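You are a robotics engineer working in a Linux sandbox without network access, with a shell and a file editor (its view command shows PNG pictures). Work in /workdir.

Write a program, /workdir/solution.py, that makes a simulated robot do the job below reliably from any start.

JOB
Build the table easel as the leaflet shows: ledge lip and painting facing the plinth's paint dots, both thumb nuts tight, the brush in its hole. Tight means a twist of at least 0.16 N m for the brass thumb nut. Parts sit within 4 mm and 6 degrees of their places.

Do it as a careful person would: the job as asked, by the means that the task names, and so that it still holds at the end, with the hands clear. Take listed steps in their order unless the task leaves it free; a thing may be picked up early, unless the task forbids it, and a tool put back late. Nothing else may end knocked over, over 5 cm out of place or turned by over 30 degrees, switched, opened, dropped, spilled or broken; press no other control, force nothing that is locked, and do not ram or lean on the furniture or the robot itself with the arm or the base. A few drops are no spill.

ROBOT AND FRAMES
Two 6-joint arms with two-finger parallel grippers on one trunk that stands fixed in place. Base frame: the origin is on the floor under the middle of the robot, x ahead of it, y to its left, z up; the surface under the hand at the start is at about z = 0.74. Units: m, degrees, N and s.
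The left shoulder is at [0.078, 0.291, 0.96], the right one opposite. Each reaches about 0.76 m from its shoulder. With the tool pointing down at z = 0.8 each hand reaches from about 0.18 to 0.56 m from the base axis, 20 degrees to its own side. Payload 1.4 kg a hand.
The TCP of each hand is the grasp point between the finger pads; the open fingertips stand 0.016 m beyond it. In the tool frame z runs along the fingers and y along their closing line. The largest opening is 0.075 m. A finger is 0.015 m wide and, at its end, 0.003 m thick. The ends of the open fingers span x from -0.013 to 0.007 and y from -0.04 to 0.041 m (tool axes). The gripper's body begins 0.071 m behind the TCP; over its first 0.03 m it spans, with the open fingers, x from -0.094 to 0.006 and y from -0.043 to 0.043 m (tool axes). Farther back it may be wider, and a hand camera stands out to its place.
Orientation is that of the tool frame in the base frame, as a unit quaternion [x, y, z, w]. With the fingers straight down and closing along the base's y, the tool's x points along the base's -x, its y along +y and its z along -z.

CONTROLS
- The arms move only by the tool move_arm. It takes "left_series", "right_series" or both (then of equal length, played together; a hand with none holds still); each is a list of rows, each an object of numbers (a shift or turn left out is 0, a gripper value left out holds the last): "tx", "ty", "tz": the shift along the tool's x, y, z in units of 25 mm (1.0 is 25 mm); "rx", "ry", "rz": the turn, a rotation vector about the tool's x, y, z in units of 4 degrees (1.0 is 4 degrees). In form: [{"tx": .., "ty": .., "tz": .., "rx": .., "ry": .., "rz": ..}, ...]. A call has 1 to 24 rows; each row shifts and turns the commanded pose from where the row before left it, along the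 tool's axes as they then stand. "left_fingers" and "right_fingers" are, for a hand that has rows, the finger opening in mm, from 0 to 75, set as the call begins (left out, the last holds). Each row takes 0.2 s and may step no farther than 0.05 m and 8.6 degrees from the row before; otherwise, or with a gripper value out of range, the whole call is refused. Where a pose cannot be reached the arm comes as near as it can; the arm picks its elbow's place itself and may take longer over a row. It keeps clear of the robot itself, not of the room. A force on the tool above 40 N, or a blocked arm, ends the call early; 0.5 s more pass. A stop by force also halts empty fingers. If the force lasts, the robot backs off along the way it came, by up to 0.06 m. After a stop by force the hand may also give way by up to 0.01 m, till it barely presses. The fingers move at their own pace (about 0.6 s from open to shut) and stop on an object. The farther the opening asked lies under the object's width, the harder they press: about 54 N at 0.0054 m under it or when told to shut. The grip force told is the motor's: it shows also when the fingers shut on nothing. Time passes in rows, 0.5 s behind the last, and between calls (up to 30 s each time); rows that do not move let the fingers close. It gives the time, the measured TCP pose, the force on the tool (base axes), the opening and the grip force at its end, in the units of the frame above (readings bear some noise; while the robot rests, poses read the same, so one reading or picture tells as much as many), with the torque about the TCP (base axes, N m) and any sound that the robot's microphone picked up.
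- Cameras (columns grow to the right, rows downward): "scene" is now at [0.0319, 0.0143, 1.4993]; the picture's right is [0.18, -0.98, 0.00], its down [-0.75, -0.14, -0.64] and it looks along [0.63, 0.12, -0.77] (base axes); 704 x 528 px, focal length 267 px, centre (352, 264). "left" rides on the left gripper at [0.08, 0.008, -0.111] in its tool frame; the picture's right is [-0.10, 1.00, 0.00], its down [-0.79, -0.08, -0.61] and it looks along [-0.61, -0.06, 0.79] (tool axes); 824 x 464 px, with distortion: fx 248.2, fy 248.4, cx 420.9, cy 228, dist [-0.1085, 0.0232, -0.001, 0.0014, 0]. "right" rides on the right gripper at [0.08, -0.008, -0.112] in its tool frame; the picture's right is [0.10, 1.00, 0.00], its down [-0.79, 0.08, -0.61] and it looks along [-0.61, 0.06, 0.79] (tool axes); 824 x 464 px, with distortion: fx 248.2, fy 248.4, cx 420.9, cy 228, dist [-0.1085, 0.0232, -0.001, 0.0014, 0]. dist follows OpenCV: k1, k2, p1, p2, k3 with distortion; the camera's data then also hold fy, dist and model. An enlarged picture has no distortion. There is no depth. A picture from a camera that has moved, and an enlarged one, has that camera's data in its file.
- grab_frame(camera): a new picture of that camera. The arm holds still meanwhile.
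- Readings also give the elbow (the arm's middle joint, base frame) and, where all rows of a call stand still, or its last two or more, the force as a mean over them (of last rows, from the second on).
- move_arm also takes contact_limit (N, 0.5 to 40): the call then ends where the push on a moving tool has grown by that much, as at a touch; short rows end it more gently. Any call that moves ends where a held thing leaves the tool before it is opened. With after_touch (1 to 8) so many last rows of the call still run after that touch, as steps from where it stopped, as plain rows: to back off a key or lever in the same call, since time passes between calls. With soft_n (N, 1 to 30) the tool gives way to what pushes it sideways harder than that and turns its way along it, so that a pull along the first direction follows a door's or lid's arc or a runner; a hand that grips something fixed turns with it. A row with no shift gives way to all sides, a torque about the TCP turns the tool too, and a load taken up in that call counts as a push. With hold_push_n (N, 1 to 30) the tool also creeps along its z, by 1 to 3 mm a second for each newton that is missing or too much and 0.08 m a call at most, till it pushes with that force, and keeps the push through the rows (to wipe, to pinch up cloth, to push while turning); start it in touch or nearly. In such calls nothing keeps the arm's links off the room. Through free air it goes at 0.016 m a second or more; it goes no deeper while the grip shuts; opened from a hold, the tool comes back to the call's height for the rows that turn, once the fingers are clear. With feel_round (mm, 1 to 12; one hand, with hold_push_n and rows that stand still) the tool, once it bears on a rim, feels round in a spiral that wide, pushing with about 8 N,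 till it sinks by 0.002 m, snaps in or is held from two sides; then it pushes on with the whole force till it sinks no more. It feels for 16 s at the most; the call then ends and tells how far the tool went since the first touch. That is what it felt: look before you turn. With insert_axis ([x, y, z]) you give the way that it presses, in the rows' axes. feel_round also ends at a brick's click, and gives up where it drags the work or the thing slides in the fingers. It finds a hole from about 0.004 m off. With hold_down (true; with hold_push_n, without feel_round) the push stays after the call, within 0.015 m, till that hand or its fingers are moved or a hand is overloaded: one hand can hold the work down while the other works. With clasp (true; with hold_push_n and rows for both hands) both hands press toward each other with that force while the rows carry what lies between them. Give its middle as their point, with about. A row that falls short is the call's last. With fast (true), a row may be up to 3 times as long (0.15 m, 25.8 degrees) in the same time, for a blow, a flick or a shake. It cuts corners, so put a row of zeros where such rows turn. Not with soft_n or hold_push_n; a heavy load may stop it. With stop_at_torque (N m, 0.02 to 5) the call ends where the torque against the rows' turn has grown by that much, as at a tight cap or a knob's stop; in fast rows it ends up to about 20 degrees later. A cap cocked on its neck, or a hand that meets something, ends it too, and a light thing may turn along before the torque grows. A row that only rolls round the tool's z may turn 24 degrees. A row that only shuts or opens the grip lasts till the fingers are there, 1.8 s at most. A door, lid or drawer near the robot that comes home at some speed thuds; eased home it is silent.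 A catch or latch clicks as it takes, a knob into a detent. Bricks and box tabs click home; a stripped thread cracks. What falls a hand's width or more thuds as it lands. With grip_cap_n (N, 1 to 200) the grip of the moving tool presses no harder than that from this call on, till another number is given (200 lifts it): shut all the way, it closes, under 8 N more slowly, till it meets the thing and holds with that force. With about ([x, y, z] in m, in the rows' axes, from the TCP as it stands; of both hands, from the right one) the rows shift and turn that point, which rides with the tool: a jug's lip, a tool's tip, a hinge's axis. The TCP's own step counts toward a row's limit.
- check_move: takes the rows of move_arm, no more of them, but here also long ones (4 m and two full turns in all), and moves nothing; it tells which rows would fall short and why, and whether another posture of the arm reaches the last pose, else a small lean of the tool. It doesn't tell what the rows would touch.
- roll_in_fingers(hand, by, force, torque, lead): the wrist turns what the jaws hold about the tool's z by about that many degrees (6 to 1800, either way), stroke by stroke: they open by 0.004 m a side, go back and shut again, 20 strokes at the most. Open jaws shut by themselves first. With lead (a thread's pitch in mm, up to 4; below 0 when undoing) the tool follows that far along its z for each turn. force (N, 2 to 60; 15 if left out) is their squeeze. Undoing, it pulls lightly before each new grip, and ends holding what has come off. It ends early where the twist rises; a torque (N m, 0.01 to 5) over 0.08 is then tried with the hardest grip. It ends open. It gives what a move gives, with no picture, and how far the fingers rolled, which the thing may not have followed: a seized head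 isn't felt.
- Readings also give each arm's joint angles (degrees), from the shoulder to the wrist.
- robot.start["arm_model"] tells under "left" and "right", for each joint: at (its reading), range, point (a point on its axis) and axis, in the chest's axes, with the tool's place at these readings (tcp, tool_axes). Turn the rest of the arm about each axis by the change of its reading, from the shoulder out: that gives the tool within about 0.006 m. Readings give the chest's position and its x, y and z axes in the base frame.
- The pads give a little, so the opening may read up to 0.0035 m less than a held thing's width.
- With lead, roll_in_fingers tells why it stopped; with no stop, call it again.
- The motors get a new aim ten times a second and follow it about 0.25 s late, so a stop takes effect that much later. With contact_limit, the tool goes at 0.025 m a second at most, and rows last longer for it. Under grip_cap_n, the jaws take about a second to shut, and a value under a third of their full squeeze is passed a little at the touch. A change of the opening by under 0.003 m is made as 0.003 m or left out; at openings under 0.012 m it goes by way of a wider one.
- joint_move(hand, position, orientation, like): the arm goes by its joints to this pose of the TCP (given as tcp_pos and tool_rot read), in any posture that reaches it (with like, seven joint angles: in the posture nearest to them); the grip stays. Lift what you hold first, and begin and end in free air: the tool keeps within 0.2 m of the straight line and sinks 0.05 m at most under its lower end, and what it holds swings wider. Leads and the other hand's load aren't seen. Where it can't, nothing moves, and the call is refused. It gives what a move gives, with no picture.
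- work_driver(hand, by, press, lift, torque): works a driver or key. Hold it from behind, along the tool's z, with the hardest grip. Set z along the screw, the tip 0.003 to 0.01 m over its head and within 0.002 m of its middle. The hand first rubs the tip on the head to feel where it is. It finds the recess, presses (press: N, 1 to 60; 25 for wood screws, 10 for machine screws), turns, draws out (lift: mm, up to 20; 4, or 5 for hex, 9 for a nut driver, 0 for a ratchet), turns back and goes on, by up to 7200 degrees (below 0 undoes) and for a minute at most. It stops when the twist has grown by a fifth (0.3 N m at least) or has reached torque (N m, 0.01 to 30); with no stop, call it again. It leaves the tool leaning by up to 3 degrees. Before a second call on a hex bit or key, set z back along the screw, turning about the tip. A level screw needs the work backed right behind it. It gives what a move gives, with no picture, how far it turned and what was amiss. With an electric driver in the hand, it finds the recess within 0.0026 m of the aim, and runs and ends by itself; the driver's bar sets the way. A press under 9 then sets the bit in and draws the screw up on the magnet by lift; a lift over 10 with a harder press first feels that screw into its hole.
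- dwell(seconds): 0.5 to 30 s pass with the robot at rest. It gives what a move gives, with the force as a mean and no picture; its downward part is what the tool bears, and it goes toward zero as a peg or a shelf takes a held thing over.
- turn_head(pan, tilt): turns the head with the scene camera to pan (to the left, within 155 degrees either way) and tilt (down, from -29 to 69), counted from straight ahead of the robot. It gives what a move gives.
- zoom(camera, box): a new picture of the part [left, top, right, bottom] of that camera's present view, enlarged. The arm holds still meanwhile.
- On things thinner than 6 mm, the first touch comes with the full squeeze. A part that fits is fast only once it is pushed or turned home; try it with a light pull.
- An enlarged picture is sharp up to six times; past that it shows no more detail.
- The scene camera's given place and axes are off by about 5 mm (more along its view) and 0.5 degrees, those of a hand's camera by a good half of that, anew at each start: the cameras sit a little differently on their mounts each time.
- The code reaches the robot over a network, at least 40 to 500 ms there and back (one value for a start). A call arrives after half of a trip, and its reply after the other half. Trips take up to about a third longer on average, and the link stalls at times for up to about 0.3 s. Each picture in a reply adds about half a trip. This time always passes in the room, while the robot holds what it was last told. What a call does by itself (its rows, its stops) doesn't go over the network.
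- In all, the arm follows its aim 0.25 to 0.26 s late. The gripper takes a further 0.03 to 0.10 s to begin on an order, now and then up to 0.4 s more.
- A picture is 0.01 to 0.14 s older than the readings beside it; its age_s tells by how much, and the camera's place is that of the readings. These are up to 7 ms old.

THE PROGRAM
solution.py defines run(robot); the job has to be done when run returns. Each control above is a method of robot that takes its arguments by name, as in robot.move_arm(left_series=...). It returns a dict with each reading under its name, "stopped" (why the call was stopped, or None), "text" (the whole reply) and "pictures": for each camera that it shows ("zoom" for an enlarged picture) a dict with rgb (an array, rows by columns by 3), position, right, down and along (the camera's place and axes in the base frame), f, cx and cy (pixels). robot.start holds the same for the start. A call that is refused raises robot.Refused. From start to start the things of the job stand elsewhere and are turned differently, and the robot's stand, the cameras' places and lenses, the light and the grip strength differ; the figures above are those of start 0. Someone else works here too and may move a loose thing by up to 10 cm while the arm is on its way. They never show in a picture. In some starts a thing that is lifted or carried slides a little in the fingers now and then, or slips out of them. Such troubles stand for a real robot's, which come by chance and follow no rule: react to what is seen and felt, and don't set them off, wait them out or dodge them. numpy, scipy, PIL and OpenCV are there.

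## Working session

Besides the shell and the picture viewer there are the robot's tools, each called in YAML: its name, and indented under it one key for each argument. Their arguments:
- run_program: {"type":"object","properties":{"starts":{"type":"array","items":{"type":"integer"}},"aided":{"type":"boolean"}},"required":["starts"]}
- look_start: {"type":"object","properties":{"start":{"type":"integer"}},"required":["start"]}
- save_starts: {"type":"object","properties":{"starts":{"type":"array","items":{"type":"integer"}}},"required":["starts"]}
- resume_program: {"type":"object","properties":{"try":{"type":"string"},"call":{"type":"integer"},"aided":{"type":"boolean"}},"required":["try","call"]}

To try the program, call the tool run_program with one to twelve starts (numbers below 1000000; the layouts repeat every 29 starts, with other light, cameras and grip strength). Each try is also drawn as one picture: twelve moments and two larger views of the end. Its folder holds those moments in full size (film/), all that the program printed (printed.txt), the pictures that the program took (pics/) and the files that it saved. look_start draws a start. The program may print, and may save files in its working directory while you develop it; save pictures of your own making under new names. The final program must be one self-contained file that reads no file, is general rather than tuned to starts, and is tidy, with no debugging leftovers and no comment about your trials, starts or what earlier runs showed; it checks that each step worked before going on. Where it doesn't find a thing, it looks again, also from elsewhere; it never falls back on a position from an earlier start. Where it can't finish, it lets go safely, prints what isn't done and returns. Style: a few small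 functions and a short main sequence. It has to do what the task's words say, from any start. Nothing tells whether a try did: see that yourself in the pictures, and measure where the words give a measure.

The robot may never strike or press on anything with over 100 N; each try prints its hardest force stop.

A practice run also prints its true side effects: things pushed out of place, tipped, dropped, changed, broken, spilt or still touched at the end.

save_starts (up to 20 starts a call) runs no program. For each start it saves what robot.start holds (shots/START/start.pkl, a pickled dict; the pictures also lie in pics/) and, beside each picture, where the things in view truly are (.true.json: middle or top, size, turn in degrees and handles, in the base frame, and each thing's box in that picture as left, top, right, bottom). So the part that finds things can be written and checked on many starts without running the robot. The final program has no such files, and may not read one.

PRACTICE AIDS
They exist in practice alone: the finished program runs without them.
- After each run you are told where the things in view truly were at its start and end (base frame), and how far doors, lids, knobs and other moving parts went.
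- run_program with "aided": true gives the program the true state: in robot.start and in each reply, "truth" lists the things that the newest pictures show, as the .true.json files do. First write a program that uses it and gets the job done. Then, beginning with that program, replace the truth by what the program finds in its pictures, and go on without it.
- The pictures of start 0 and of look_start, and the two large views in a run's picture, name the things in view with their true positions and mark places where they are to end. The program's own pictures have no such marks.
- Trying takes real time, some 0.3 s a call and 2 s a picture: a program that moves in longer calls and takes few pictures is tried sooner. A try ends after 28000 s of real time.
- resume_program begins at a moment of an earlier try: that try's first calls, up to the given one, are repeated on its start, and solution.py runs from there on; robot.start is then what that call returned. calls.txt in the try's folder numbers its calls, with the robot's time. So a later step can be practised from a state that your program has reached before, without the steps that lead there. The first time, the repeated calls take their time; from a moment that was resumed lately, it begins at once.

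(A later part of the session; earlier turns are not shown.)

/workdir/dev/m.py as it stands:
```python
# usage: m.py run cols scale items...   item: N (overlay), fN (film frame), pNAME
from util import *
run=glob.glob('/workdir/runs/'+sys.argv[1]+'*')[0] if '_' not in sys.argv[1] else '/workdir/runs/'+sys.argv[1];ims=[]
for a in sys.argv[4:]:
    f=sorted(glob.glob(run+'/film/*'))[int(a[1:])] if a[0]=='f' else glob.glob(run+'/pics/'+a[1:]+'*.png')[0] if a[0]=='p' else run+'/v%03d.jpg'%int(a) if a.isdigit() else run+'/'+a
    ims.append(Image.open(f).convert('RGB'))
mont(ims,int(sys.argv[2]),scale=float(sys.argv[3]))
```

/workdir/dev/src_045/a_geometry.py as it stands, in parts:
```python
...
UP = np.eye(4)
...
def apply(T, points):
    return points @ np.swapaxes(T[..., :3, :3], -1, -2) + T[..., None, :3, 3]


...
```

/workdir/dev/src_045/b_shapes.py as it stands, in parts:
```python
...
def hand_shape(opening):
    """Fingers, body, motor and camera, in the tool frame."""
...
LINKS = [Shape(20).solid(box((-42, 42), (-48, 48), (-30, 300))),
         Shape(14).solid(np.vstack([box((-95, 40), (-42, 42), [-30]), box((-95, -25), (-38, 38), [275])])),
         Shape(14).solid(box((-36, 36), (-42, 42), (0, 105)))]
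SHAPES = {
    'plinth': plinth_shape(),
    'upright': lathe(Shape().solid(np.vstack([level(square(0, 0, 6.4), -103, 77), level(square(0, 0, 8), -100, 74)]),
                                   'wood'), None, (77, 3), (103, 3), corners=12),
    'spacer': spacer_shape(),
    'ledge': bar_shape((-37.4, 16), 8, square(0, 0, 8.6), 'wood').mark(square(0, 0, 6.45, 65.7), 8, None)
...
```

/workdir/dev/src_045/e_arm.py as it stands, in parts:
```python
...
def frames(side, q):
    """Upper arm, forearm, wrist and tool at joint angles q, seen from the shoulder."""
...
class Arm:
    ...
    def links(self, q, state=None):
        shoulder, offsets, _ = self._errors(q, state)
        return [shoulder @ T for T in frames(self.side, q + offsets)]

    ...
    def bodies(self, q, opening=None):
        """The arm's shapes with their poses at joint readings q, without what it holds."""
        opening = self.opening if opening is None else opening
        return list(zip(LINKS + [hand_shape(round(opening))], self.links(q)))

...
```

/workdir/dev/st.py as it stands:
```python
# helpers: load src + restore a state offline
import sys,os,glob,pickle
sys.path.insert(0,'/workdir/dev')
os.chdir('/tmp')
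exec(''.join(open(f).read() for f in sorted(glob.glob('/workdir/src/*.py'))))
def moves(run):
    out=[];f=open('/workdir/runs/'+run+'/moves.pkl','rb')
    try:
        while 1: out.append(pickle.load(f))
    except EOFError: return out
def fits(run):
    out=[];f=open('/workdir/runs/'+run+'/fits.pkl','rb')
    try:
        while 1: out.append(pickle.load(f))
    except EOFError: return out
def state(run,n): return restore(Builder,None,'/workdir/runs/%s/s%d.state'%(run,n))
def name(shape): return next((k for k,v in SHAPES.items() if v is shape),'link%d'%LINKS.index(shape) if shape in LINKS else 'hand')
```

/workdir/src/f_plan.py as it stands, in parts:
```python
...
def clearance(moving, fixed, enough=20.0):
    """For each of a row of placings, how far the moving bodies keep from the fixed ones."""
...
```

```bash
cd /workdir; grep -v "settle\|press\|inspect\|rub \|stops so far" runs/046_start177/log.txt | grep -A200 "STEP 5" | head -32 | cut -c1-180;  grep "search" runs/046_start177/log.txt | head -30| cut -c1-120; echo; grep "SETDOWN\|PLINTH\|search nut" runs/046_start174/log.txt | head -14 | cut -c1-140; cd dev; python3 m.py 046_start177 3 0.6 f0 f11; cp /tmp/m.png /tmp/m1.png 2>/dev/null; cat util.py | head -20
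```

```text
[139 249s] STEP 5 fit ['upright', 2] cpu 37
[139 249s]   choose upright [751.8 -115.1 748.3] -85.0 inf left tilt 89 skew 0
[139 249s]   choose upright [751.8 -115.1 748.3] None inf left tilt 89 skew 0
[139 249s]   choose upright [751.8 -115.1 748.3] None inf left tilt 89 skew 0
[139 249s] TROUBLE the upright was out of reach ['attempt', 'fit', 'pick', 'make_room', 'fetch']
[143 262s]   search upright scene v62 0.66 [750.3 -123.8 747.8 89.4 13.0 13.3]
[144 262s]   search upright scene v63 0.64 [749.1 -120.6 748.0 17.6 -118.7 -118.5]
[144 262s]   choose upright [749.1 -120.6 748.0] -85.0 inf left tilt 89 skew 0
[144 262s]   choose upright [749.1 -120.6 748.0] None inf left tilt 89 skew 0
[144 262s]   choose upright [749.1 -120.6 748.0] None inf left tilt 89 skew 0
[144 262s] TROUBLE the upright was out of reach ['attempt', 'fit', 'pick', 'make_room', 'fetch']
[145 262s]   search upright scene v64 0.65 [755.6 -138.6 747.0 89.9 13.6 13.6]
[146 262s]   search upright scene v65 0.63 [764.0 -167.4 747.2 89.9 13.3 13.7]
[146 262s]   choose upright [764.0 -167.4 747.2] -85.0 inf left tilt 89 skew 0
[146 262s]   choose upright [764.0 -167.4 747.2] None inf left tilt 89 skew 0
[146 262s]   choose upright [764.0 -167.4 747.2] None inf left tilt 89 skew 0
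[146 262s] TROUBLE the upright was out of reach ['attempt', 'fit', 'pick', 'make_room', 'fetch']
[147 262s]   search upright scene v66 0.62 [764.5 -166.1 747.1 17.6 -116.9 -118.6]
[148 262s]   search upright scene v67 0.62 [765.6 -172.7 747.2 89.7 13.2 13.6]
[148 262s]   choose upright [765.6 -172.7 747.2] -85.0 inf left tilt 89 skew 0
[148 262s]   choose upright [765.6 -172.7 747.2] None inf left tilt 89 skew 0
[148 262s]   choose upright [765.6 -172.7 747.2] None inf left tilt 89 skew 0
[148 262s] TROUBLE the upright was out of reach ['attempt', 'fit', 'pick', 'make_room', 'fetch']
[149 262s]   search upright scene v68 0.63 [757.2 -140.8 746.8 17.8 -116.5 -118.6]
[150 262s]   search upright scene v69 0.64 [742.3 -94.3 747.0 17.9 -117.5 -118.7]
[150 262s]   choose upright [742.3 -94.3 747.0] -85.0 inf left tilt 89 skew 0
[150 262s]   choose upright [742.3 -94.3 747.0] None inf left tilt 89 skew 0
[150 262s]   choose upright [742.3 -94.3 747.0] None inf left tilt 89 skew 0
[150 262s] TROUBLE the upright was out of reach ['attempt', 'fit', 'pick', 'make_room', 'fetch']
[151 262s]   search upright scene v70 0.74 [755.6 -141.3 747.8 89.4 13.0 13.3]
[152 262s]   search upright scene v71 0.58 [755.6 -141.3 747.8 89.4 13.0 13.3]
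[152 262s]   search upright scene v70 0.61 [718.4 -50.2 759.5 16.5 -119.6 -117.9]
[6 6s]   search plinth scene v1 0.99 [475.9 2.6 766.0 0.0 0.0 -0.2]
[7 6s]   search plinth scene v5 0.87 [476.0 2.0 766.0 0.0 0.0 -0.3]
[9 6s]   search canvas scene v1 0.81 [586.6 297.3 798.0 0.0 -0.6 -0.0]
[10 6s]   search canvas scene v8 0.79 [589.9 299.2 797.3 0.2 -0.2 -0.1]
[10 6s]   search brush scene v1 0.73 [575.3 -363.6 815.4 -0.3 -0.3 109.8]
[11 6s]   search brush scene v9 0.76 [574.7 -364.0 815.0 -0.6 -1.3 4.6]
[11 6s]   search clamp bar scene v1 0.95 [440.1 297.0 764.1 -0.2 0.2 -180.0]
[12 6s]   search clamp bar scene v10 0.97 [439.6 296.5 764.2 0.7 -0.0 180.0]
[12 6s]   search ledge scene v1 0.86 [356.2 373.6 760.5 -6.1 1.5 17.3]
[13 6s]   search ledge scene v11 0.71 [357.7 374.4 757.8 -6.8 0.3 16.8]
[13 6s]   search rail scene v1 0.97 [510.8 297.4 760.6 0.7 0.5 -179.8]
[14 6s]   search rail scene v12 0.95 [509.8 296.5 761.2 0.1 0.3 0.0]
[14 6s]   search upright scene v1 0.63 [406.7 -7.8 774.0 1.2 126.7 126.7]
[15 6s]   search upright scene v13 0.54 [406.7 -7.8 774.0 1.2 126.7 126.7]
[15 6s]   search upright scene v1 0.85 [752.2 -112.5 748.3 17.0 -118.7 -118.4]
[16 6s]   search upright scene v14 0.61 [752.2 -112.5 748.3 17.0 -118.7 -118.4]
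[16 6s]   search upright scene v1 0.83 [435.6 -307.0 763.6 90.3 0.1 0.2]
[17 6s]   search upright scene v15 0.93 [375.4 -307.8 763.3 90.5 0.2 0.3]
[17 6s]   search spacer scene v1 0.95 [305.2 -83.9 751.6 -0.3 0.9 164.3]
[18 6s]   search spacer scene v16 0.88 [304.1 -83.9 753.5 0.0 -0.2 74.4]
[18 6s]   search spacer scene v1 1.00 [482.9 -295.2 759.3 1.5 -0.7 -38.0]
[19 6s]   search spacer scene v17 0.86 [482.2 -295.6 759.5 -1.0 -1.2 141.5]
[19 6s]   search nut scene v1 0.89 [589.9 -116.0 747.6 0.2 -1.6 38.1]
[20 6s]   search nut scene v18 0.90 [586.2 -115.9 751.7 44.5 -27.9 -59.8]
[20 6s]   search nut scene v1 0.88 [666.0 -349.2 747.6 -6.7 -0.1 94.6]
[21 6s]   search nut scene v19 0.86 [662.2 -347.7 751.7 49.1 -11.4 -24.5]
[84 150s]   search spacer left v41 0.77 [352.0 -144.2 751.8 -0.2 0.7 -6.4]
[143 262s]   search upright scene v62 0.66 [750.3 -123.8 747.8 89.4 13.0 13.3]
[144 262s]   search upright scene v63 0.64 [749.1 -120.6 748.0 17.6 -118.7 -118.5]
[145 262s]   search upright scene v64 0.65 [755.6 -138.6 747.0 89.9 13.6 13.6]

[18 7s]   search nut scene v1 0.77 [599.6 -180.9 755.6 -4.8 -3.7 43.0]
[19 7s]   search nut scene v17 0.87 [598.9 -181.3 756.1 0.1 -0.1 -136.5]
[19 7s]   search nut scene v1 0.43 None
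[93 209s] SETDOWN spacer [436.5 599.2 751.5 0.0 0.0 -0.3]
[103 234s] PLINTH [343.7 144.6 766.0 0.0 0.0 -0.1]
[499 994s]   search nut scene v218 0.50 None
[503 994s]   search nut scene v219 0.50 [583.0 -185.5 759.7 33.4 47.4 100.4]
[504 994s]   search nut scene v223 0.00 [583.0 -185.5 759.7 33.4 47.4 100.4]
[504 994s]   search nut scene v219 0.00 None
[506 1012s]   search nut left v224 0.84 [261.3 45.0 747.6 -1.4 -3.7 -45.0]
[507 1012s]   search nut left v225 0.91 [261.2 43.7 747.7 0.9 1.2 124.3]
[512 1032s]   search nut right v226 0.71 [598.1 -178.0 757.7 0.0 0.0 -136.5]
[514 1036s]   search nut right v227 0.73 [598.3 -178.5 757.5 0.0 -0.0 -136.5]
[658 1425s]   search nut left v240 0.33 None
import sys,json,pickle,glob,os
sys.path.insert(0,'/workdir/dev')
import numpy as np, cv2
from PIL import Image
np.set_printoptions(precision=2,suppress=True,linewidth=170)
def loadpic(path):
    d=json.load(open(path.replace('.png','.json')))
    d['rgb']=np.array(Image.open(path).convert('RGB'))
    return d
def proj(p,X):
    R=np.array([p['right'],p['down'],p['along']]); c=(X-np.array(p['position']))@R.T
    x,y=c[...,0]/c[...,2],c[...,1]/c[...,2]
    if 'dist' in p:
        k1,k2,p1,p2,k3=p['dist'];r=x*x+y*y;g=1+k1*r+k2*r*r
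        x,y=x*g+2*p1*x*y+p2*(r+2*x*x),y*g+p1*(r+2*y*y)+2*p2*x*y
    return np.stack([p['f']*x+p['cx'],p.get('fy',p['f'])*y+p['cy']],-1)
def ortho(p,c,z,hx,hy,res=0.00025):
    xs=c[0]+np.arange(hx,-hx,-res);ys=c[1]+np.arange(hy,-hy,-res)
    X=np.stack([*np.meshgrid(xs,ys,indexing='ij'),np.full((len(xs),len(ys)),z)],-1)
    u=proj(p,X).astype(np.float32)
```

```bash
cd /workdir/dev; grep -n "def mont" -A10 util.py; python3 m.py 046_start177 2 0.75 1 14 15 f0; ls -t /tmp/*.png /tmp/*.jpg | head -3
```

```text
22:def mont(ims,cols,path='/tmp/m.png',scale=1):
23-    ims=[np.asarray(i) for i in ims]
24-    if scale!=1: ims=[cv2.resize(i,None,fx=scale,fy=scale,interpolation=cv2.INTER_AREA) for i in ims]
25-    h=max(i.shape[0] for i in ims);w=max(i.shape[1] for i in ims);rows=(len(ims)+cols-1)//cols
26-    m=np.zeros((h*rows,w*cols,3),np.uint8)
27-    for j,i in enumerate(ims): m[j//cols*h:j//cols*h+i.shape[0],j%cols*w:j%cols*w+i.shape[1]]=i if i.ndim==3 else i[...,None]
28-    Image.fromarray(m).save(path)
/tmp/m.png
/tmp/m1.png
/tmp/m9.pngls: cannot access '/tmp/*.jpg': No such file or directory
```

View /tmp/m.png

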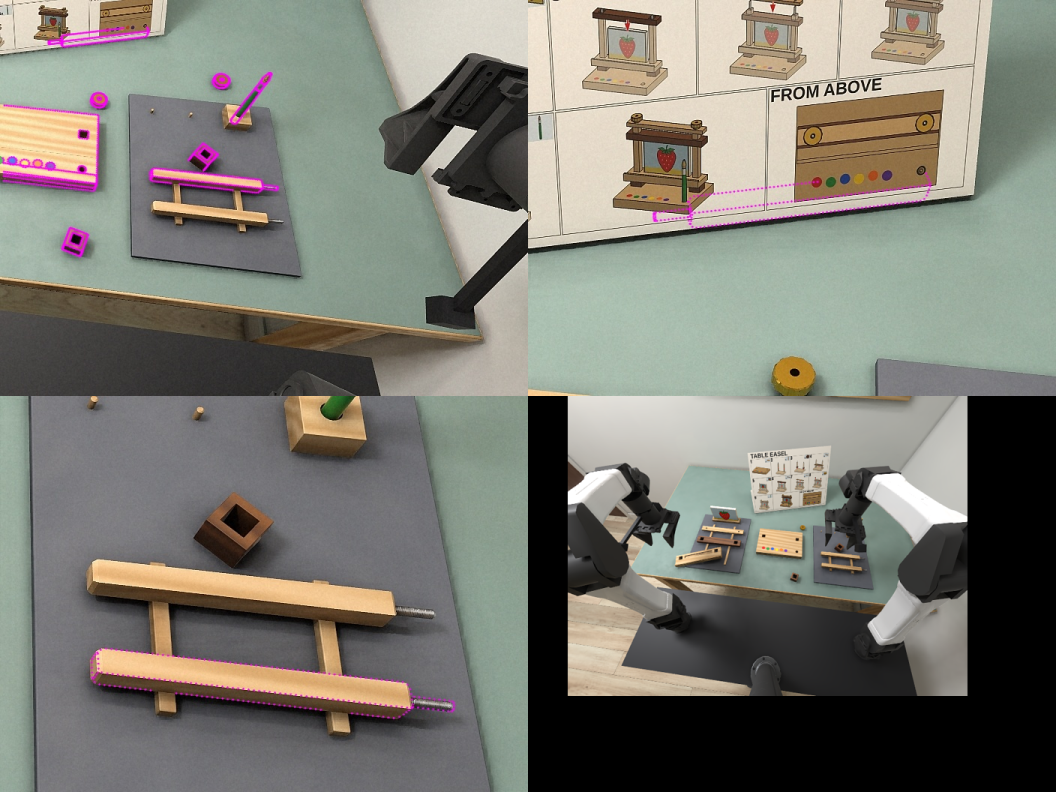

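```bash
cd /workdir; grep -H "obs leaflet" runs/04[26]_*/log.txt | cut -c6-150; grep -n "leaflet" -B1 -A3 src/b_shapes.py; cat src/c_vision.py | sed -n 1,175p
```

```text
042_start118/log.txt:[11 7s]   obs leaflet scene v7 OK 0.85 [40.5 48.6 2.9 0.1 0.0 9.8] -> [759.0 142.0 740.0]
042_start122/log.txt:[11 7s]   obs leaflet scene v7 OK 0.83 [44.8 -36.5 2.7 0.1 0.0 -3.2] -> [761.8 60.8 740.0]
042_start123/log.txt:[11 6s]   obs leaflet scene v7 OK 0.94 [16.2 6.9 2.4 -0.2 -0.1 10.8] -> [836.7 98.5 740.0]
042_start124/log.txt:[11 6s]   obs leaflet scene v7 OK 0.84 [48.0 43.1 2.8 -0.0 0.0 -6.7] -> [816.0 37.6 740.0]
042_start42/log.txt:[11 7s]   obs leaflet scene v7 OK 0.82 [51.3 24.7 2.2 0.0 -0.1 2.8] -> [873.2 78.0 740.0]
042_start47/log.txt:[11 7s]   obs leaflet scene v7 OK 0.87 [38.4 7.9 3.5 0.1 0.4 -4.3] -> [711.6 98.3 740.0]
042_start48/log.txt:[11 6s]   obs leaflet scene v7 OK 0.90 [9.8 -5.6 3.5 0.1 0.5 3.1] -> [680.7 31.8 740.0]
042_start49/log.txt:[11 6s]   obs leaflet scene v7 OK 0.85 [16.6 23.8 3.5 -0.0 0.4 5.9] -> [691.5 165.8 740.0]
042_start50/log.txt:[11 7s]   obs leaflet scene v7 OK 0.82 [42.8 -23.9 2.7 -0.1 -0.1 -6.3] -> [815.3 -29.2 740.0]
042_start55/log.txt:[11 7s]   obs leaflet scene v7 OK 0.82 [39.2 26.3 2.7 -0.0 -0.1 4.0] -> [855.9 76.8 740.0]
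042_start57/log.txt:[11 6s]   obs leaflet scene v7 OK 0.84 [63.9 21.0 2.9 0.0 0.0 2.3] -> [834.4 16.1 740.0]
042_start84/log.txt:[11 6s]   obs leaflet scene v7 OK 0.90 [40.2 27.7 2.5 0.0 -0.1 3.9] -> [859.5 74.2 740.0]
046_start174/log.txt:[11 7s]   obs leaflet scene v7 OK 0.68 [62.9 -51.7 2.7 0.1 0.1 -15.8] -> [832.0 88.2 740.0]
046_start175/log.txt:[11 6s]   obs leaflet scene v7 OK 0.84 [12.8 19.1 2.7 0.1 0.1 3.2] -> [788.5 11.0 740.0]
046_start177/log.txt:[11 6s]   obs leaflet scene v7 OK 0.78 [56.4 -13.6 1.2 -0.9 0.2 15.1] -> [826.2 -13.3 740.0]
046_start178/log.txt:[11 6s]   obs leaflet scene v7 OK 0.84 [43.4 17.0 3.3 -0.0 0.2 -2.0] -> [763.0 156.2 740.0]
046_start179/log.txt:[11 7s]   obs leaflet scene v7 OK 0.85 [39.7 36.7 2.6 0.0 0.0 2.2] -> [808.7 33.0 740.0]
046_start183/log.txt:[11 6s]   obs leaflet scene v7 OK 0.85 [33.8 51.9 3.3 -0.2 0.1 -1.4] -> [699.0 184.5 740.0]
046_start184/log.txt:[11 6s]   obs leaflet scene v7 OK 0.85 [23.0 33.3 2.5 -0.1 -0.0 0.9] -> [744.2 78.9 740.0]
046_start186/log.txt:[11 7s]   obs leaflet scene v7 OK 0.89 [3.2 20.0 3.0 0.0 0.3 8.7] -> [724.3 117.0 740.0]
046_start189/log.txt:[11 6s]   obs leaflet scene v7 OK 0.83 [33.9 -25.7 2.6 0.1 0.1 -2.8] -> [807.4 29.8 740.0]
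046_start190/log.txt:[11 7s]   obs leaflet scene v7 OK 0.80 [61.8 21.9 2.5 0.0 -0.1 -0.5] -> [828.5 61.3 740.0]
046_start191/log.txt:[11 6s]   obs leaflet scene v7 OK 0.88 [44.8 48.9 2.6 -0.0 0.2 -9.3] -> [716.3 49.6 740.0]
046_start193/log.txt:[11 6s]   obs leaflet scene v7 OK 0.91 [10.6 -5.7 3.5 0.0 0.3 3.2] -> [683.9 45.4 740.0]
176-    .solid(level(circle(65, -300, 70, 8), 895, 1010)),
177:    'leaflet': Shape(10).solid(np.vstack([box((-96, 96), (-210, 210), [2]), box([36], (-210, 210), [265])])),
178-}
179-
180-
# ---------------------------------------------------------------- pictures

def ramp(value, low, high):
    return np.clip((value - low) / (high - low), 0, 1)


def colour_maps(rgb):
    """How well each pixel agrees with each of the COLOURS."""
    r, g, b = np.moveaxis(np.log(cv2.GaussianBlur(rgb.astype(np.float32), (0, 0), 0.7) + 6), -1, 0)
    bright = np.exp(np.maximum(r, g))
    warm, yellow = r - g, g - b
    glare = 0.6 * ramp(np.exp(r), 245, 255)
    brass = ramp(yellow, 0.4, 0.7) * ramp(warm, -0.15, -0.05) * ramp(warm, 0.5, 0.38) * ramp(bright, 30, 55)
    return [ramp(bright, 105, 55),
            np.maximum(glare, ramp(r - b, 0.02, 0.12) * ramp(warm, -0.08, -0.02) * ramp(warm, 0.4, 0.3)
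                       * ramp(yellow, 0.8, 0.55) * ramp(bright, 55, 85)),
            ramp(warm, 0.14, 0.22) * ramp(warm, 0.8, 0.6) * ramp(yellow - warm, 0.15, 0.02) * ramp(bright, 20, 35),
            brass, np.maximum(glare, brass),
            ramp(warm, -0.3, -0.5) * ramp(yellow, 0.2, 0.4),
            ramp(warm, 0.5, 0.8) * ramp(yellow, 0.5, 0.3) * ramp(bright, 45, 70),
            ramp(yellow, 0.05, -0.02) * ramp(abs(warm), 0.18, 0.1) * ramp(bright, 45, 70) * ramp(bright, 250, 230)]


class Lens:
    """Where points in a camera's frame fall in its picture."""

    def __init__(self, picture):
        self.focal = np.array([picture['f'], picture.get('fy', picture['f'])])
        self.centre, self.size = np.array([picture['cx'], picture['cy']]), np.array(picture['rgb'].shape[1::-1])
        self.distortion = picture.get('dist')

    def pixels(self, points):
        depth = np.maximum(points[..., 2], 1)
        x, y = points[..., 0] / depth, points[..., 1] / depth
        if self.distortion is not None:
            k1, k2, p1, p2 = self.distortion[:4]
            r = x * x + y * y
            gain = 1 + k1 * r + k2 * r * r
            x, y = x * gain + 2 * p1 * x * y + p2 * (r + 2 * x * x), y * gain + p1 * (r + 2 * y * y) + 2 * p2 * x * y
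        return np.stack([x, y], -1) * self.focal + self.centre

    def holds(self, pixels, border=3):
        return ((pixels > border) & (pixels < self.size - 1 - border)).all(-1)

    def box(self, points):
        """A part of the picture that holds the points and shows them no finer than the shapes are modelled."""
        pixels, scale = np.clip(self.pixels(points), 0, self.size), self.focal[0] / np.median(abs(points[:, 2]))
        low, high = pixels.min(0) - 8 - 10 * scale, pixels.max(0) + 8 + 10 * scale
        half = self.size / 2 * np.clip(max(*(high - low) / self.size, scale / 2.4), 1 / 6, 1)
        middle = np.clip((low + high) / 2, half, self.size - half)
        return np.r_[middle - half, middle + half].round().astype(int).tolist()


class View(Lens):
    """A picture, prepared for matching shapes against it. Poses here are in the camera's frame."""

    def __init__(self, picture, camera):
        super().__init__(picture)
        self.camera, rgb = camera, np.ascontiguousarray(picture['rgb'])
        self.lab = cv2.GaussianBlur(cv2.cvtColor(rgb, cv2.COLOR_RGB2LAB).astype(np.float32), (0, 0), 0.7)
        gx, gy = (cv2.Sobel(self.lab, -1, i, 1 - i, scale=1 / 8) for i in (1, 0))
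        xx, yy, xy = (np.einsum('ijk,ijk->ij', a, b) for a, b in ((gx, gx), (gy, gy), (gx, gy)))
        strength = xx + yy + 6 ** 2
        self.burnt = cv2.erode(np.uint8(rgb.min(-1) > 235), np.ones((3, 3), np.uint8))
        self.maps = [np.dstack([(yy - xx) / strength, -2 * xy / strength, *colour_maps(rgb)])]
        for _ in range(5):
            self.maps.append(cv2.pyrDown(self.maps[-1]) * np.float32([1.5] * 2 + [1] * len(COLOURS)))

    def sample(self, pixels, channel, blur=0):
        maps = self.maps[blur]
        x, y = (np.clip(pixels[..., i] / 2 ** blur + 0.5, 0, maps.shape[1 - i] - 1).astype(int) for i in (0, 1))
        return maps[y, x, channel] * self.holds(pixels, 0)

    def overexposed(self, points):
        x, y = np.clip(self.pixels(points) + 0.5, 0, self.size - 1).astype(int).T
        return self.burnt[y, x] > 0

    def unevenness(self, points):
        x, y = np.clip(self.pixels(points) + 0.5, 0, self.size - 1).astype(int).T
        return np.log(self.lab[y, x, 0] + 25).std()

    def outline(self, edges, T):
        """Where the edge points fall, and which way the edges run there."""
        pixels = self.pixels(apply(T, edges[:, 0]))
        along = self.pixels(apply(T, edges[:, 0] + 0.1 * edges[:, 1])) - pixels
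        return pixels, along / (norm(along, axis=-1, keepdims=True) + 1e-9)

    def colour_score(self, spots, colours, T, blur=0):
        seen, score = facing(spots[:, 0], spots[:, 1], T), 0
        found = self.sample(self.pixels(apply(T, spots[:, 0])), colours + 2, blur) * seen
        for colour in set(colours):
            own = colours == colour
            score = score + found[..., own].sum(-1) / (seen[..., own].sum(-1) + 0.1) / len(set(colours))
        return score

    def edge_score(self, edges, T, blur):
        (pixels, along), seen = self.outline(edges, T), showing(edges, T)
        x, y = along[..., 0], along[..., 1]
        agreement = self.sample(pixels, 0, blur) * (x * x - y * y) + self.sample(pixels, 1, blur) * 2 * x * y
        return (agreement * seen).sum(-1) / (seen.sum(-1) + 1)

    def misses(self, edges, T, window):
        """How far each edge point lies off the nearest edge in the picture; how a twist or a swelling changes that."""
        pixels, along = self.outline(edges, T)
        across, steps = along[:, ::-1] * [1, -1], np.arange(-window - 1, window + 1.1, 0.5)
        swollen = edges[:, 0] + 0.01 * (edges[:, 2] + edges[:, 3]) * ((edges[:, 2] * edges[:, 3]).sum(1) < 0.9999)[:, None]
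        nudged = self.pixels(np.vstack([apply(T @ twist(np.eye(6) * 0.01), edges[:, 0]), [apply(T, swollen)]]))
        slopes = ((nudged - pixels) * across).sum(-1).T / 0.01
        profile = 0
        for side in (-1, 0, 1):
            grid = np.float32((pixels + side * along)[:, None] + steps[:, None] * across[:, None])
            profile = profile + cv2.remap(self.lab, grid, None, cv2.INTER_CUBIC, borderMode=cv2.BORDER_REPLICATE) / 3
        contrast = norm(profile[:, 2:] - profile[:, :-2], axis=-1)
        before, here, after, steps = contrast[:, :-2], contrast[:, 1:-1], contrast[:, 2:], steps[2:-2]
        merit = here ** 0.5 * (here >= before) * (here > after) * (here > 2.5) / (1 + (steps / window) ** 2)
        best = np.arange(len(edges)), merit.argmax(1)
        peak = steps[best[1]] + 0.25 * (before - after)[best] / ((before - 2 * here + after)[best] - 1e-6)
        return np.where(merit[best] > 0, peak, 99), slopes


def facing(points, normals, T):
    eye = inv(T)[..., :3, 3]
    return eye @ normals.T > (points * normals).sum(-1)


def showing(edges, T):
    """Edges that show: creases on a face toward the camera, and the outline of round bodies."""
    one, other = (facing(edges[:, 0], edges[:, i], T) for i in (2, 3))
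    bend = (edges[:, 2] * edges[:, 3]).sum(-1)
    return (one ^ other) | one & other & ((bend < 0.8) | (bend > 0.9999))


def fit(view, shape, T, spread, in_sight):
    """Fits the shape near T. Gives its pose, that pose's covariance and a score from 0 to 1."""
    def visible(T):
        edges = shape.edges[showing(shape.edges, T)]
        return some(edges[in_sight(T, edges[:, 0])], 400)

    edges, middle, cloud = visible(T), np.zeros(6), spread
    if len(edges) < 15:
        return T, spread, 0
    slopes = view.misses(edges, T, 1)[1][:, :6]
    spots = some(np.flatnonzero(in_sight(T, shape.spots[:, 0])), 60)
    edges = some(shape.edges[in_sight(T, shape.edges[:, 0], False)], 600)
    edges = some(edges[showing(edges, T @ twist(rng.multivariate_normal(middle, spread, 8))).any(0)], 130)
    for _ in range(14):
        width = np.sqrt(np.mean((slopes @ cloud * slopes).sum(1)))
        if width < 0.8:
            break
        blur, tries = int(np.clip(np.log2(width) - 0.3, 0, 5)), rng.multivariate_normal(middle, cloud, 200)
        poses = T @ twist(tries)
        scores = view.edge_score(edges, poses, blur) - 0.004 * (tries @ inv(spread) * tries).sum(1)
        scores += 0.5 * view.colour_score(shape.spots[spots], shape.spot_colours[spots], poses, max(blur - 1, 0))
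        best = tries[np.argsort(-scores)[:16]]
        middle, cloud = best[:8].mean(0), 0.35 * cloud + 0.65 * np.cov(best.T)
    swelling = np.diag([0] * 6 + [np.hypot(0.1, 0.3 * T[2, 3] / view.focal[0]) ** -2])
    start, T, prior = T, T @ twist(middle), np.pad(inv(spread) / 4, (0, 1)) + swelling
    for window in (4, 3, 2, 1.5):
        edges = visible(T) if window > 2 else edges
        if len(edges) < 15:
            return T, spread, 0
        (misses, slopes), step, back = view.misses(edges, T, window), np.zeros(7), np.r_[untwist(inv(T) @ start), 0]
        for _ in range(4):
            weights = min(2, 100 / len(edges)) / (1 + ((misses - slopes @ step) / (window / 3)) ** 2) ** 2
            information = slopes.T * weights @ slopes
            step = np.linalg.solve(information + prior, slopes.T @ (weights * misses) + prior @ back)
        T = T @ twist(step[:6])
    hits, features = abs(misses - slopes @ step) < 0.8, edges[:, 4, 0].astype(int)
    due = np.where(hits | ~view.overexposed(apply(T, edges[:, 0])), 1, 0.1)
    expected = inv(np.linalg.cholesky(slopes.T * due @ slopes + 20 * prior))
    weakest = np.linalg.eigvalsh(expected @ (slopes.T * hits @ slopes + 20 * prior) @ expected.T)[0]
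    share = np.average(hits, weights=due * np.bincount(features)[features] ** -0.5)
    return T, inv(information + swelling + 1e-5 * np.eye(7))[:6, :6], (2 * share + weakest) / 3
```

```bash
cd /workdir; grep -h "robot's body" runs/0*/log.txt | sed 's/.*short by/short by/' | cut -c1-110 | sort | uniq | awk 'NR%2==0' | head -20; grep -l "robot's body" runs/0*/log.txt; sed -n 140,180p src/b_shapes.py; grep -v "settle\|press\|inspect\|rub \|REPLY move_arm None {'stops so far': 1}" runs/046_start178/log.txt | grep -B7 -A3 "REPLY" | grep -v "torque grew" | head -42 | cut -c1-300
```

```text
short by 0.003 m and 0.0 degrees)"} [('left', [57.7, 33.0, 0.0, 106.6, 41.9, 71.7, -104.8], [0.9, 0.7, 1.7])]
short by 0.003 m and 0.0 degrees)"} [('left', [58.1, 32.9, 0.0, 106.4, 43.3, 71.9, -104.5], [-0.7, 1.6, 0.7])]
short by 0.003 m and 0.0 degrees)"} [('left', [58.2, 33.3, 0.0, 105.7, 43.6, 72.0, -104.1], [0.4, 0.7, 1.6])]
short by 0.004 m and 0.0 degrees)"} [('left', [57.9, 33.1, 0.0, 106.1, 43.2, 71.9, -104.4], [0.8, 0.1, 1.4])]
short by 0.005 m and 1.0 degrees)"} [('left', [57.9, 32.7, 0.0, 106.7, 43.0, 71.9, -104.7], [0.5, -0.1, 1.4])]
short by 0.005 m and 1.0 degrees)"} [('left', [58.1, 33.0, 0.0, 106.1, 43.5, 72.2, -104.6], [0.6, 0.8, 1.7])]
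short by 0.007 m and 0.0 degrees)"} [('left', [57.9, 33.2, 0.0, 106.1, 43.2, 71.9, -104.4], [1.2, 1.0, 0.9])]
short by 0.01 m and 3.0 degrees)"}
short by 0.011 m and 3.0 degrees)"}
short by 0.015 m and 0.0 degrees)"} [('left', [23.5, 12.4, 0.0, 141.3, 39.2, 82.9, 30.2], [1.5, -1.2, -1.6])]
short by 0.016 m and 2.0 degrees)"} [('right', [72.2, 59.2, 0.0, 60.7, 87.5, 117.2, -56.0], [-0.1, -2.0, 0.3])
short by 0.016 m and 2.0 degrees)"} [('right', [72.2, 59.2, 0.0, 60.7, 87.5, 117.2, -56.0], [0.9, -1.3, 0.7])]
short by 0.016 m and 2.0 degrees)"} [('right', [72.2, 59.2, 0.0, 60.8, 87.5, 117.2, -56.0], [0.0, -2.1, -1.2])
short by 0.019 m and 2.0 degrees)"} [('right', [72.2, 59.2, 0.0, 60.8, 87.5, 117.2, -56.0], [0.2, -2.2, -0.5])
runs/008_start6/log.txt
runs/029_start1/log.txt
runs/029_start3/log.txt
runs/033_start19/log.txt
runs/038_start61/log.txt
runs/038_start66/log.txt
runs/039_start70/log.txt
runs/039_start73/log.txt
runs/042_start118/log.txt
runs/042_start124/log.txt
runs/043_start159/log.txt
runs/046_start184/log.txt
def hand_shape(opening):
    """Fingers, body, motor and camera, in the tool frame."""
    shape = Shape(7)
    for side in (-1, 1):
        sections = [((-2, 6), 3, 16), ((-16, 7), 7, 0), ((-88, 7), 30, -58)]
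        rings = [box(x, side * (opening / 2 + np.array([0, thick])), [z]) for x, thick, z in sections]
        shape.solid(np.vstack(rings[:2])).solid(np.vstack(rings[1:]))
    wide = max(45, opening / 2 + 35)
    shape.solid(box((-94, 7), (-wide, wide), (-101, -58))).solid(level(circle(-44, 0, 35, 8), -200, -101))
    return shape.solid(box((-10, 90), (-14, 14), (-140, -126))).solid(box((79, 105), (-21, 21), (-140, -112)))


LINKS = [Shape(20).solid(box((-42, 42), (-48, 48), (-30, 300))),
         Shape(14).solid(np.vstack([box((-95, 40), (-42, 42), [-30]), box((-95, -25), (-38, 38), [275])])),
         Shape(14).solid(box((-36, 36), (-42, 42), (0, 105)))]
SHAPES = {
    'plinth': plinth_shape(),
    'upright': lathe(Shape().solid(np.vstack([level(square(0, 0, 6.4), -103, 77), level(square(0, 0, 8), -100, 74)]),
                                   'wood'), None, (77, 3), (103, 3), corners=12),
    'spacer': spacer_shape(),
    'ledge': bar_shape((-37.4, 16), 8, square(0, 0, 8.6), 'wood').mark(square(0, 0, 6.45, 65.7), 8, None)
    .solid(box((-37.4, -32.6), (-108, 108), (8, 12))),
    'canvas': Shape().solid(box((-6, 6), (-65, 65), (-50, 50))).paint(box([-6], (-18, 0, 18), (-8, 4)), [-1, 0, 0], 'red'),
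    'clamp bar': bar_shape((-16, 16), 8, square(0, 0, 8.6), 'walnut').mark(square(0, 0, 7.1, 67), -8, None, -1),
    'rail': bar_shape((-12, 12), 5, circle(0, 0, 3.65, 12), 'wood'),
    'nut': nut_shape(),
    'brush': lathe(lathe(lathe(Shape(3), 'green', (-67.5, 5.8), (-5, 5.8), (28.5, 4.7)), None, (28.5, 4.7), (46.8, 4.5)),
                   None, (46.8, 4.4), (54.5, 5.1), (67.5, 2)),
    'bar board': board_shape(-131, 0, box((-130, 87), (-60, -50), (8, 16)), box((-130, 87), (50, 60), (8, 16)),
                             box((116, 145), (-75, 75), (8, 22))),
    'upright board': board_shape(-120, 60, box((-100, 0), (-50, -40), (8, 16)), box((-100, 0), (50, 60), (8, 16)),
                                 box((100, 140), (-80, -40), (8, 30)), box((118, 122), (18, 22), (8, 18)),
                                 box((118, 122), (88, 92), (8, 18))),
    'room': Shape(500).solid(box((-400, 1200), (-1500, 1500), (-200, 0)))
    .solid(box((-900, 1200), (-900, -680), (0, 1000))),
    'deck': Shape(20).solid(box((-100, 157), (-460, 460), (800, 895))).solid(level(circle(65, 300, 70, 8), 895, 1010))
    .solid(level(circle(65, -300, 70, 8), 895, 1010)),
    'leaflet': Shape(10).solid(np.vstack([box((-96, 96), (-210, 210), [2]), box([36], (-210, 210), [265])])),
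}


[159 278s] SEATED upright [25.0 -84.8 83.2] [0.2 0.0 0.2 0.0 0.1 -0.4]
[159 278s] STEP 6 fit ['spacer'] cpu 38
[159 278s]   choose spacer [453.0 -176.2 760.8] 85.0 6.4 left tilt 54 skew 0
[159 278s]   choose spacer [453.0 -176.2 760.8] -85.0 5.3 right tilt 50 skew 0
[159 278s]   choose spacer [229.4 122.7 753.1] 85.0 3.4 left tilt 14 skew 0
[159 278s]   choose spacer [229.4 122.7 753.1] -85.0 7.7 right tilt 50 skew -15
[159 278s]   choose spacer [229.4 122.7 753.1] 85.0 3.4 left tilt 14 skew 0
[162 295s]    REPLY move_arm None {'the left forearm leant on something, up to 11 N': ''} [('left', [42.1, 35.1, 0.0, 98.1, 60.7, 90.1, -5.1], [1.7, -0.6, 3.4])]
[162 295s] TROUBLE the left arm stopped: the left forearm leant on something, up to 11 N ['travel', 'follow', '_t', 'trace', 'send', 'call']
[163 298s]    REPLY move_arm None {'the left forearm leant on something, up to 11 N': ''} [('left', [41.9, 35.2, 0.0, 93.3, 76.1, 90.1, -5.1], [-0.5, 0.1, -1.6])]
[163 298s] TROUBLE the left arm stopped: the left forearm leant on something, up to 11 N ['withdraw', 'follow', '_t', 'trace', 'send', 'call']
[163 298s]   choose spacer [453.0 -176.2 760.8] 85.0 6.4 left tilt 54 skew 0
[163 298s]   choose spacer [453.0 -176.2 760.8] -85.0 5.3 right tilt 50 skew 0
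--
[324 555s] SETDOWN canvas [475.0 162.3 790.0 0.0 0.0 171.8]
[324 555s]   choose canvas [475.0 162.3 790.0] 0.0 0.7 left tilt 0 skew 0
[327 560s]   obs canvas left v140 OK 0.81 [-0.1 -1.3 -1.3 0.3 -0.3 -0.6] -> [474.9 161.5 789.1]
[329 562s]   obs canvas left v141 OK 0.94 [0.2 -0.7 0.4 -0.2 0.2 0.0] -> [474.9 161.4 789.3]
[333 567s]   obs canvas left v142 OK 0.90 [0.1 -0.2 -0.4 0.2 -0.5 0.5] -> [472.1 162.4 823.4]
[333 567s] PICKED canvas left w 11.1 [-0.1 19.6 39.0]
[334 567s]   obs plinth scene v143 OK 0.89 [-0.0 -0.4 -0.0 -0.1 0.0 -0.1] -> [352.1 140.5 766.0]
[336 579s]    REPLY move_arm None {'left hand out of reach, approached as far as the arm can': 'row 15 (row 15: joint 4 at its end (1 is at the shoulder); short by 0.003 m and 0.0 degrees)'} [('left', [-59.7, -38.9, 0.0, 73.9, 77.2, 47.7, 47.8], [2.2, 0.9, 1.1])]
[336 579s] TROUBLE the left arm stopped: left hand out of reach, approached as far as the arm can ['travel', 'follow', '_t', 'trace', 'send', 'call']
[337 579s]   obs plinth scene v144 OK 0.89 [0.0 -0.0 0.0 -0.1 0.0 -0.0] -> [352.2 140.5 766.0]
[338 587s]    REPLY move_arm stopped in row 23 (left hand): the arm was blocked; the commanded pose is now the measured {'stops so far': 1} [('left', [-53.6, -34.9, 0.0, 77.9, 76.7, 48.7, 51.0], [-0.5, 1.7, 0.8])]
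[338 587s] TROUBLE the left arm stopped: stopped in row 23 (left hand): the arm was blocked; the commanded pose is now the measured one ['travel', 'follow', '_t', 'trace', 'send', 'call']
[339 587s]   obs plinth scene v145 OK 0.90 [0.0 -0.0 0.0 -0.1 0.0 -0.0] -> [352.2 140.5 766.0]
[342 600s]   obs canvas left v146 OK 0.96 [-0.2 0.4 1.8 -0.3 -0.1 -0.4] -> [463.0 200.7 829.7]
--
[565 1000s]   stroke False [-1.1 -1.1 1.0] [1.4 5.8 0.7] 0.06
[570 1016s]   stroke False [-0.7 -1.6 1.4] [0.5 6.0 0.8] 0.07
[575 1032s]   stroke False [-0.4 -1.2 1.3] [1.6 6.2 1.5] 0.05
[582 1050s]   stroke False [0.2 -0.4 -0.7] [1.0 6.0 -0.6] 0.05
[588 1067s]   stroke False [-0.7 -0.7 2.6] [1.1 6.2 2.1] 0.04
[594 1084s]   stroke False [-1.2 0.2 1.4] [1.8 5.5 0.9] 0.04
[600 1101s]   stroke False [-1.3 -0.4 1.4] [2.2 6.8 1.0] 0.12
[614 1125s]   stroke True [-1.0 -0.7 0.0] [-2.1 0.0 0.2] 0.21 0.20 0.24 0.31 0.29 0.37 0.45
[619 1130s]   obs nut left v230 OK 0.78 [0.0 0.5 0.5 0.2 -0.2 0.0] -> [373.8 226.7 944.2]
[619 1130s]   obs nut scene v231 OK 0.86 [0.6 -0.7 0.4 -0.1 -0.5 -0.0] -> [374.4 226.1 944.3]
--
[741 1405s]   stroke False [-0.3 0.1 0.6] [2.9 4.8 0.4] 0.02
[746 1418s]   stroke False [-1.2 -0.3 0.0] [4.7 5.2 -0.4] 0.04
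```

```bash
cd /workdir/dev; export OMP_NUM_THREADS=1 OPENBLAS_NUM_THREADS=1; grep -h "REPLY" ../runs/046_start1{83,89,90,91,93,86,79,75}/log.txt | grep -v "torque grew" | cut -c1-330; cat > q1.py <<'E'
from st import *
for run,calls in [('046_start178',(162,163,336,338)),('046_start183',(713,)),('046_start189',(254,)),('046_start190',(453,457))]:
    M=moves(run)
    for m in M:
        if m['call'] in calls: print(run,m['call'],m['arm'],m['by'],'\n  q0',m['q0'],'\n  goal',m['path'][-1],'\n  aim',m['aim'],'q',m['q'],'droop',m['droop'],'o',m['x'][9:12])
E
python3 q1.py; cat ../runs/046_start178/calls.txt | sed -n 160,164p | cut -c1-200
```

```text
[713 1353s]    REPLY move_arm None {'right hand out of reach, approached as far as the arm can': "row 6 (row 6: the arm can't take that pose from this posture; short by 0.004 m and 0.0 degrees)"} [('right', [16.8, -41.4, 0.0, 76.0, 30.9, 116.7, -10.4], [0.2, 0.2, -0.6])]
[254 419s]    REPLY move_arm None {'right hand out of reach, approached as far as the arm can': "row 4 (row 4: the arm can't take that pose from this posture; short by 0.011 m and 1.0 degrees)"} [('right', [13.7, -40.0, 0.0, 73.9, 35.5, 105.2, 4.7], [0.2, 0.4, -1.8])]
[453 761s]    REPLY move_arm None {'left hand out of reach, approached as far as the arm can': 'row 10 (row 10: joint 4 at its end (1 is at the shoulder); short by 0.003 m and 0.0 degrees)'} [('left', [64.5, -26.1, 0.0, 45.7, 78.9, 103.6, -108.2], [0.3, -0.3, -1.7])]
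[457 776s]    REPLY move_arm stopped in row 15 (left hand): the held thing left the tool; the commanded pose is now the {'heard': 'thud'} [('left', [35.8, 53.0, 0.0, 55.7, 58.2, 84.4, -56.5], [1.1, -0.6, -0.5])]
046_start178 162 left ['_drop', 'travel', 'follow'] 
  q0 [-4.4 27.6 68.5 80.3 42.3 -91.7] 
  goal [42.1 37.9 100.1 65.8 90.2 -5.2] 
  aim [42.0 35.1 98.1 60.6 90.1 -5.1] q [42.0 35.1 98.1 60.6 90.1 -5.1] droop [0.0 0.0 0.0 0.0 0.0 0.0] o [-8.5 -0.4 3.5]
046_start178 163 left ['recover', 'withdraw', 'follow'] 
  q0 [42.0 35.1 98.1 60.6 90.1 -5.1] 
  goal [42.0 30.5 93.0 70.4 90.1 -5.2] 
  aim [41.9 35.2 93.3 76.1 90.1 -5.2] q [41.9 35.2 93.3 76.1 90.1 -5.2] droop [0.0 0.0 0.0 0.0 0.0 0.0] o [-8.5 -0.4 3.5]
046_start178 336 left ['_drop', 'travel', 'follow'] 
  q0 [14.6 48.6 63.3 76.0 90.2 92.1] 
  goal [28.3 29.8 82.7 75.7 90.9 -64.3] 
  aim [-59.1 -38.9 73.9 77.1 48.4 48.0] q [-59.1 -38.9 73.9 77.1 48.4 48.0] droop [0.0 0.0 0.0 0.0 0.0 0.0] o [-8.5 -0.4 3.5]
046_start178 338 left ['_drop', 'travel', 'follow'] 
  q0 [-59.1 -38.9 73.9 77.1 48.4 48.0] 
  goal [9.9 44.7 69.8 74.2 90.0 99.7] 
  aim [-53.7 -34.9 77.8 76.8 48.6 50.9] q [-53.7 -34.9 77.8 76.8 48.6 50.9] droop [0.0 0.0 0.0 0.0 0.0 0.0] o [-8.5 -0.4 3.5]
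046_start183 713 right ['_drop', 'travel', 'follow'] 
  q0 [-16.6 -46.8 119.2 41.0 85.3 -5.5] 
  goal [14.2 25.3 97.2 38.3 101.0 25.2] 
  aim [13.5 -41.4 75.8 31.7 113.7 -8.9] q [13.5 -41.4 75.8 31.7 113.7 -8.9] droop [0.0 0.0 0.0 0.0 0.0 0.0] o [1.8 -2.3 3.8]
046_start189 254 right ['_drop', 'travel', 'follow'] 
  q0 [57.8 9.8 128.4 5.4 133.2 47.8] 
  goal [-21.0 -47.5 121.4 40.2 80.8 -2.1] 
  aim [13.5 -40.1 73.9 35.5 105.0 4.8] q [13.5 -40.1 73.9 35.5 105.0 4.8] droop [0.0 0.0 0.0 0.0 0.0 0.0] o [1.5 -0.8 -2.4]
046_start190 453 left ['_drop', 'travel', 'follow'] 
  q0 [62.5 60.9 51.8 66.7 81.4 -103.7] 
  goal [-46.1 -40.1 119.3 33.3 79.4 -7.8] 
  aim [70.0 -26.0 45.6 79.1 109.1 -107.4] q [70.0 -26.0 45.6 79.1 109.1 -107.4] droop [0.0 0.0 0.0 0.0 0.0 0.0] o [2.7 1.4 3.2]
046_start190 457 left ['_drop', 'travel', 'follow'] 
  q0 [70.0 -26.0 45.6 79.1 109.1 -107.4] 
  goal [33.4 57.8 59.7 55.1 82.9 -53.4] 
  aim [35.9 52.9 55.7 58.2 84.4 -56.5] q [35.9 52.9 55.7 58.2 84.4 -56.5] droop [0.0 0.0 0.0 0.0 0.0 0.0] o [2.7 1.4 3.2]
160 287.7 s move_arm
161 288.8 s move_arm
162 295.0 s move_arm
163 297.5 s move_arm
164 302.4 s move_arm
```

```bash
cd /workdir/dev; export OMP_NUM_THREADS=1 OPENBLAS_NUM_THREADS=1; grep -h "robot's body" ../runs/0{29,33,38,39,42,43}_*/log.txt | grep -o "short by [0-9.]* m.*\[('[a-z]*', \[[^]]*\]" | sed 's/ and.*\[(/ /' | sort -u | head -20; cat > q2.py <<'E'
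from st import *
b=state('046_start178',6);arm=b.arms[0]
for q in ([42.0,35.1,98.1,60.6,90.1,-5.1],[41.9,35.2,93.3,76.1,90.1,-5.2],[42.1,37.9,100.1,65.8,90.2,-5.2]):
    q=np.array([q],float)
    print(q,[T[0,:3,3] for T in arm.links(q)])
    for m in arm.bodies(q,50):
        print('   ',name(m[0]),[(name(s),round(float(clearance([m],[(s,T)],60.)[0]))) for s,T in b.bodies(arm) if clearance([m],[(s,T)],60.)[0]<60])
b=state('046_start184',7)
for side,q in ((0,[58,33,106.4,42.5,71.9,-104.5]),(0,[23.5,12.4,141.3,39.2,82.9,30.2]),(1,[72.2,59.2,60.7,87.5,117.2,-56])):
    arm=b.arms[side];q=np.array([q],float)
    L=[arm.shoulder@T for T in frames(arm.side,q)]
    print(q,[T[0,:3,3] for T in L])
    for m in zip(LINKS+[hand_shape(50)],L):
        P=apply(m[1][0],m[0].points);print('   ',name(m[0]),'min x',P[P[:,0].argmin()],'deck',clearance([m],[(SHAPES['deck'],UP)],80.))
E
python3 q2.py
```

```text
short by 0.003 m 'left', [47.9, 15.6, 0.0, 133.3, 41.9, 92.5, -46.9]
short by 0.007 m 'right', [96.4, 10.6, 0.0, 133.3, -36.3, 162.0, -106.2]
short by 0.011 m 'right', [79.9, -18.7, 0.0, 60.6, 25.3, 117.2, 76.8]
short by 0.013 m 'right', [94.9, 5.0, 0.0, 97.6, 77.5, 143.1, -72.7]
short by 0.015 m 'left', [23.5, 12.4, 0.0, 141.3, 39.2, 82.9, 30.2]
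short by 0.015 m 'right', [95.0, 8.9, 0.0, 109.5, 45.4, 155.6, -96.7]
short by 0.016 m 'right', [72.2, 59.2, 0.0, 60.7, 87.5, 117.2, -56.0]
short by 0.016 m 'right', [72.2, 59.2, 0.0, 60.8, 87.5, 117.2, -56.0]
short by 0.017 m 'right', [85.4, 10.7, 0.0, 51.2, -2.8, 154.6, 45.8]
short by 0.019 m 'right', [72.2, 59.2, 0.0, 60.8, 87.5, 117.2, -56.0]
short by 0.021 m 'right', [95.3, 11.2, 0.0, 101.8, 72.2, 147.5, 15.9]
[[42.0 35.1 98.1 60.6 90.1 -5.1]] [array([74.6, 285.6, 959.5]), array([163.2, 193.9, 1190.6]), array([314.7, 44.1, 1055.6]), array([266.0, 90.1, 820.6])]
    link0 []
    link1 [('upright', 58), ('link1', 12), ('link2', -10), ('hand', -18)]
    link2 [('upright', 9), ('link1', 19), ('link2', -4), ('hand', -21)]
    hand [('plinth', 37), ('deck', 45), ('upright', -5), ('spacer', 40), ('link1', 48), ('link2', 12), ('hand', -20)]
[[41.9 35.2 93.3 76.1 90.1 -5.2]] [array([74.6, 285.6, 959.5]), array([163.0, 194.4, 1190.9]), array([321.9, 37.4, 1073.6]), array([241.6, 112.5, 855.3])]
    link0 []
    link1 [('link1', 12), ('link2', -4), ('hand', -7)]
    link2 [('upright', 19), ('link1', 13), ('link2', -8), ('hand', -26)]
    hand [('deck', 51), ('upright', 8), ('link1', 35), ('link2', 6), ('hand', -18)]
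[[42.1 37.9 100.1 65.8 90.2 -5.2]] [array([74.6, 285.6, 959.5]), array([171.3, 185.0, 1183.6]), array([313.3, 43.9, 1030.3]), array([235.8, 117.3, 810.5])]
    link0 []
    link1 [('upright', 40), ('link1', 10), ('link2', -20), ('hand', -23)]
    link2 [('upright', 18), ('link1', 28), ('link2', -7), ('hand', -24)]
    hand [('plinth', 28), ('deck', 44), ('upright', 12), ('spacer', 28), ('room', 54), ('link1', 56), ('link2', 7), ('hand', -19)]
[[58.0 33.0 106.4 42.5 71.9 -104.5]] [array([70.6, 283.0, 960.0]), array([146.8, 161.1, 1181.4]), array([255.4, -12.7, 1034.4]), array([247.4, -21.1, 788.8])]
    link0 min x [2.6 301.3 957.7] deck [80.0]
    link1 min x [84.7 181.2 1178.2] deck [80.0]
    link2 min x [198.9 -1.5 930.7] deck [41.9]
    hand min x [159.6 17.1 870.2] deck [2.6]
[[23.5 12.4 141.3 39.2 82.9 30.2]] [array([78.3, 292.0, 960.0]), array([130.3, 269.4, 1217.8]), array([279.2, 204.7, 1024.8]), array([179.9, 201.5, 802.9])]
    link0 min x [15.7 266.9 939.7] deck [80.0]
    link1 min x [68.5 250.5 1227.0] deck [76.2]
    link2 min x [208.8 189.5 930.5] deck [51.8]
    hand min x [104.7 211.8 938.0] deck [10.6]
[[72.2 59.2 60.7 87.5 117.2 -56.0]] [array([66.1, -281.0, 960.0]), array([135.4, -65.0, 1095.2]), array([209.5, 165.7, 1025.1]), array([277.3, 21.7, 854.1])]
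    link0 min x [6.0 -311.3 980.7] deck [80.0]
    link1 min x [81.4 -96.0 1075.5] deck [78.8]
    link2 min x [145.0 102.1 948.4] deck [20.3]
    hand min x [145.1 85.6 887.3] deck [-8.5]
```

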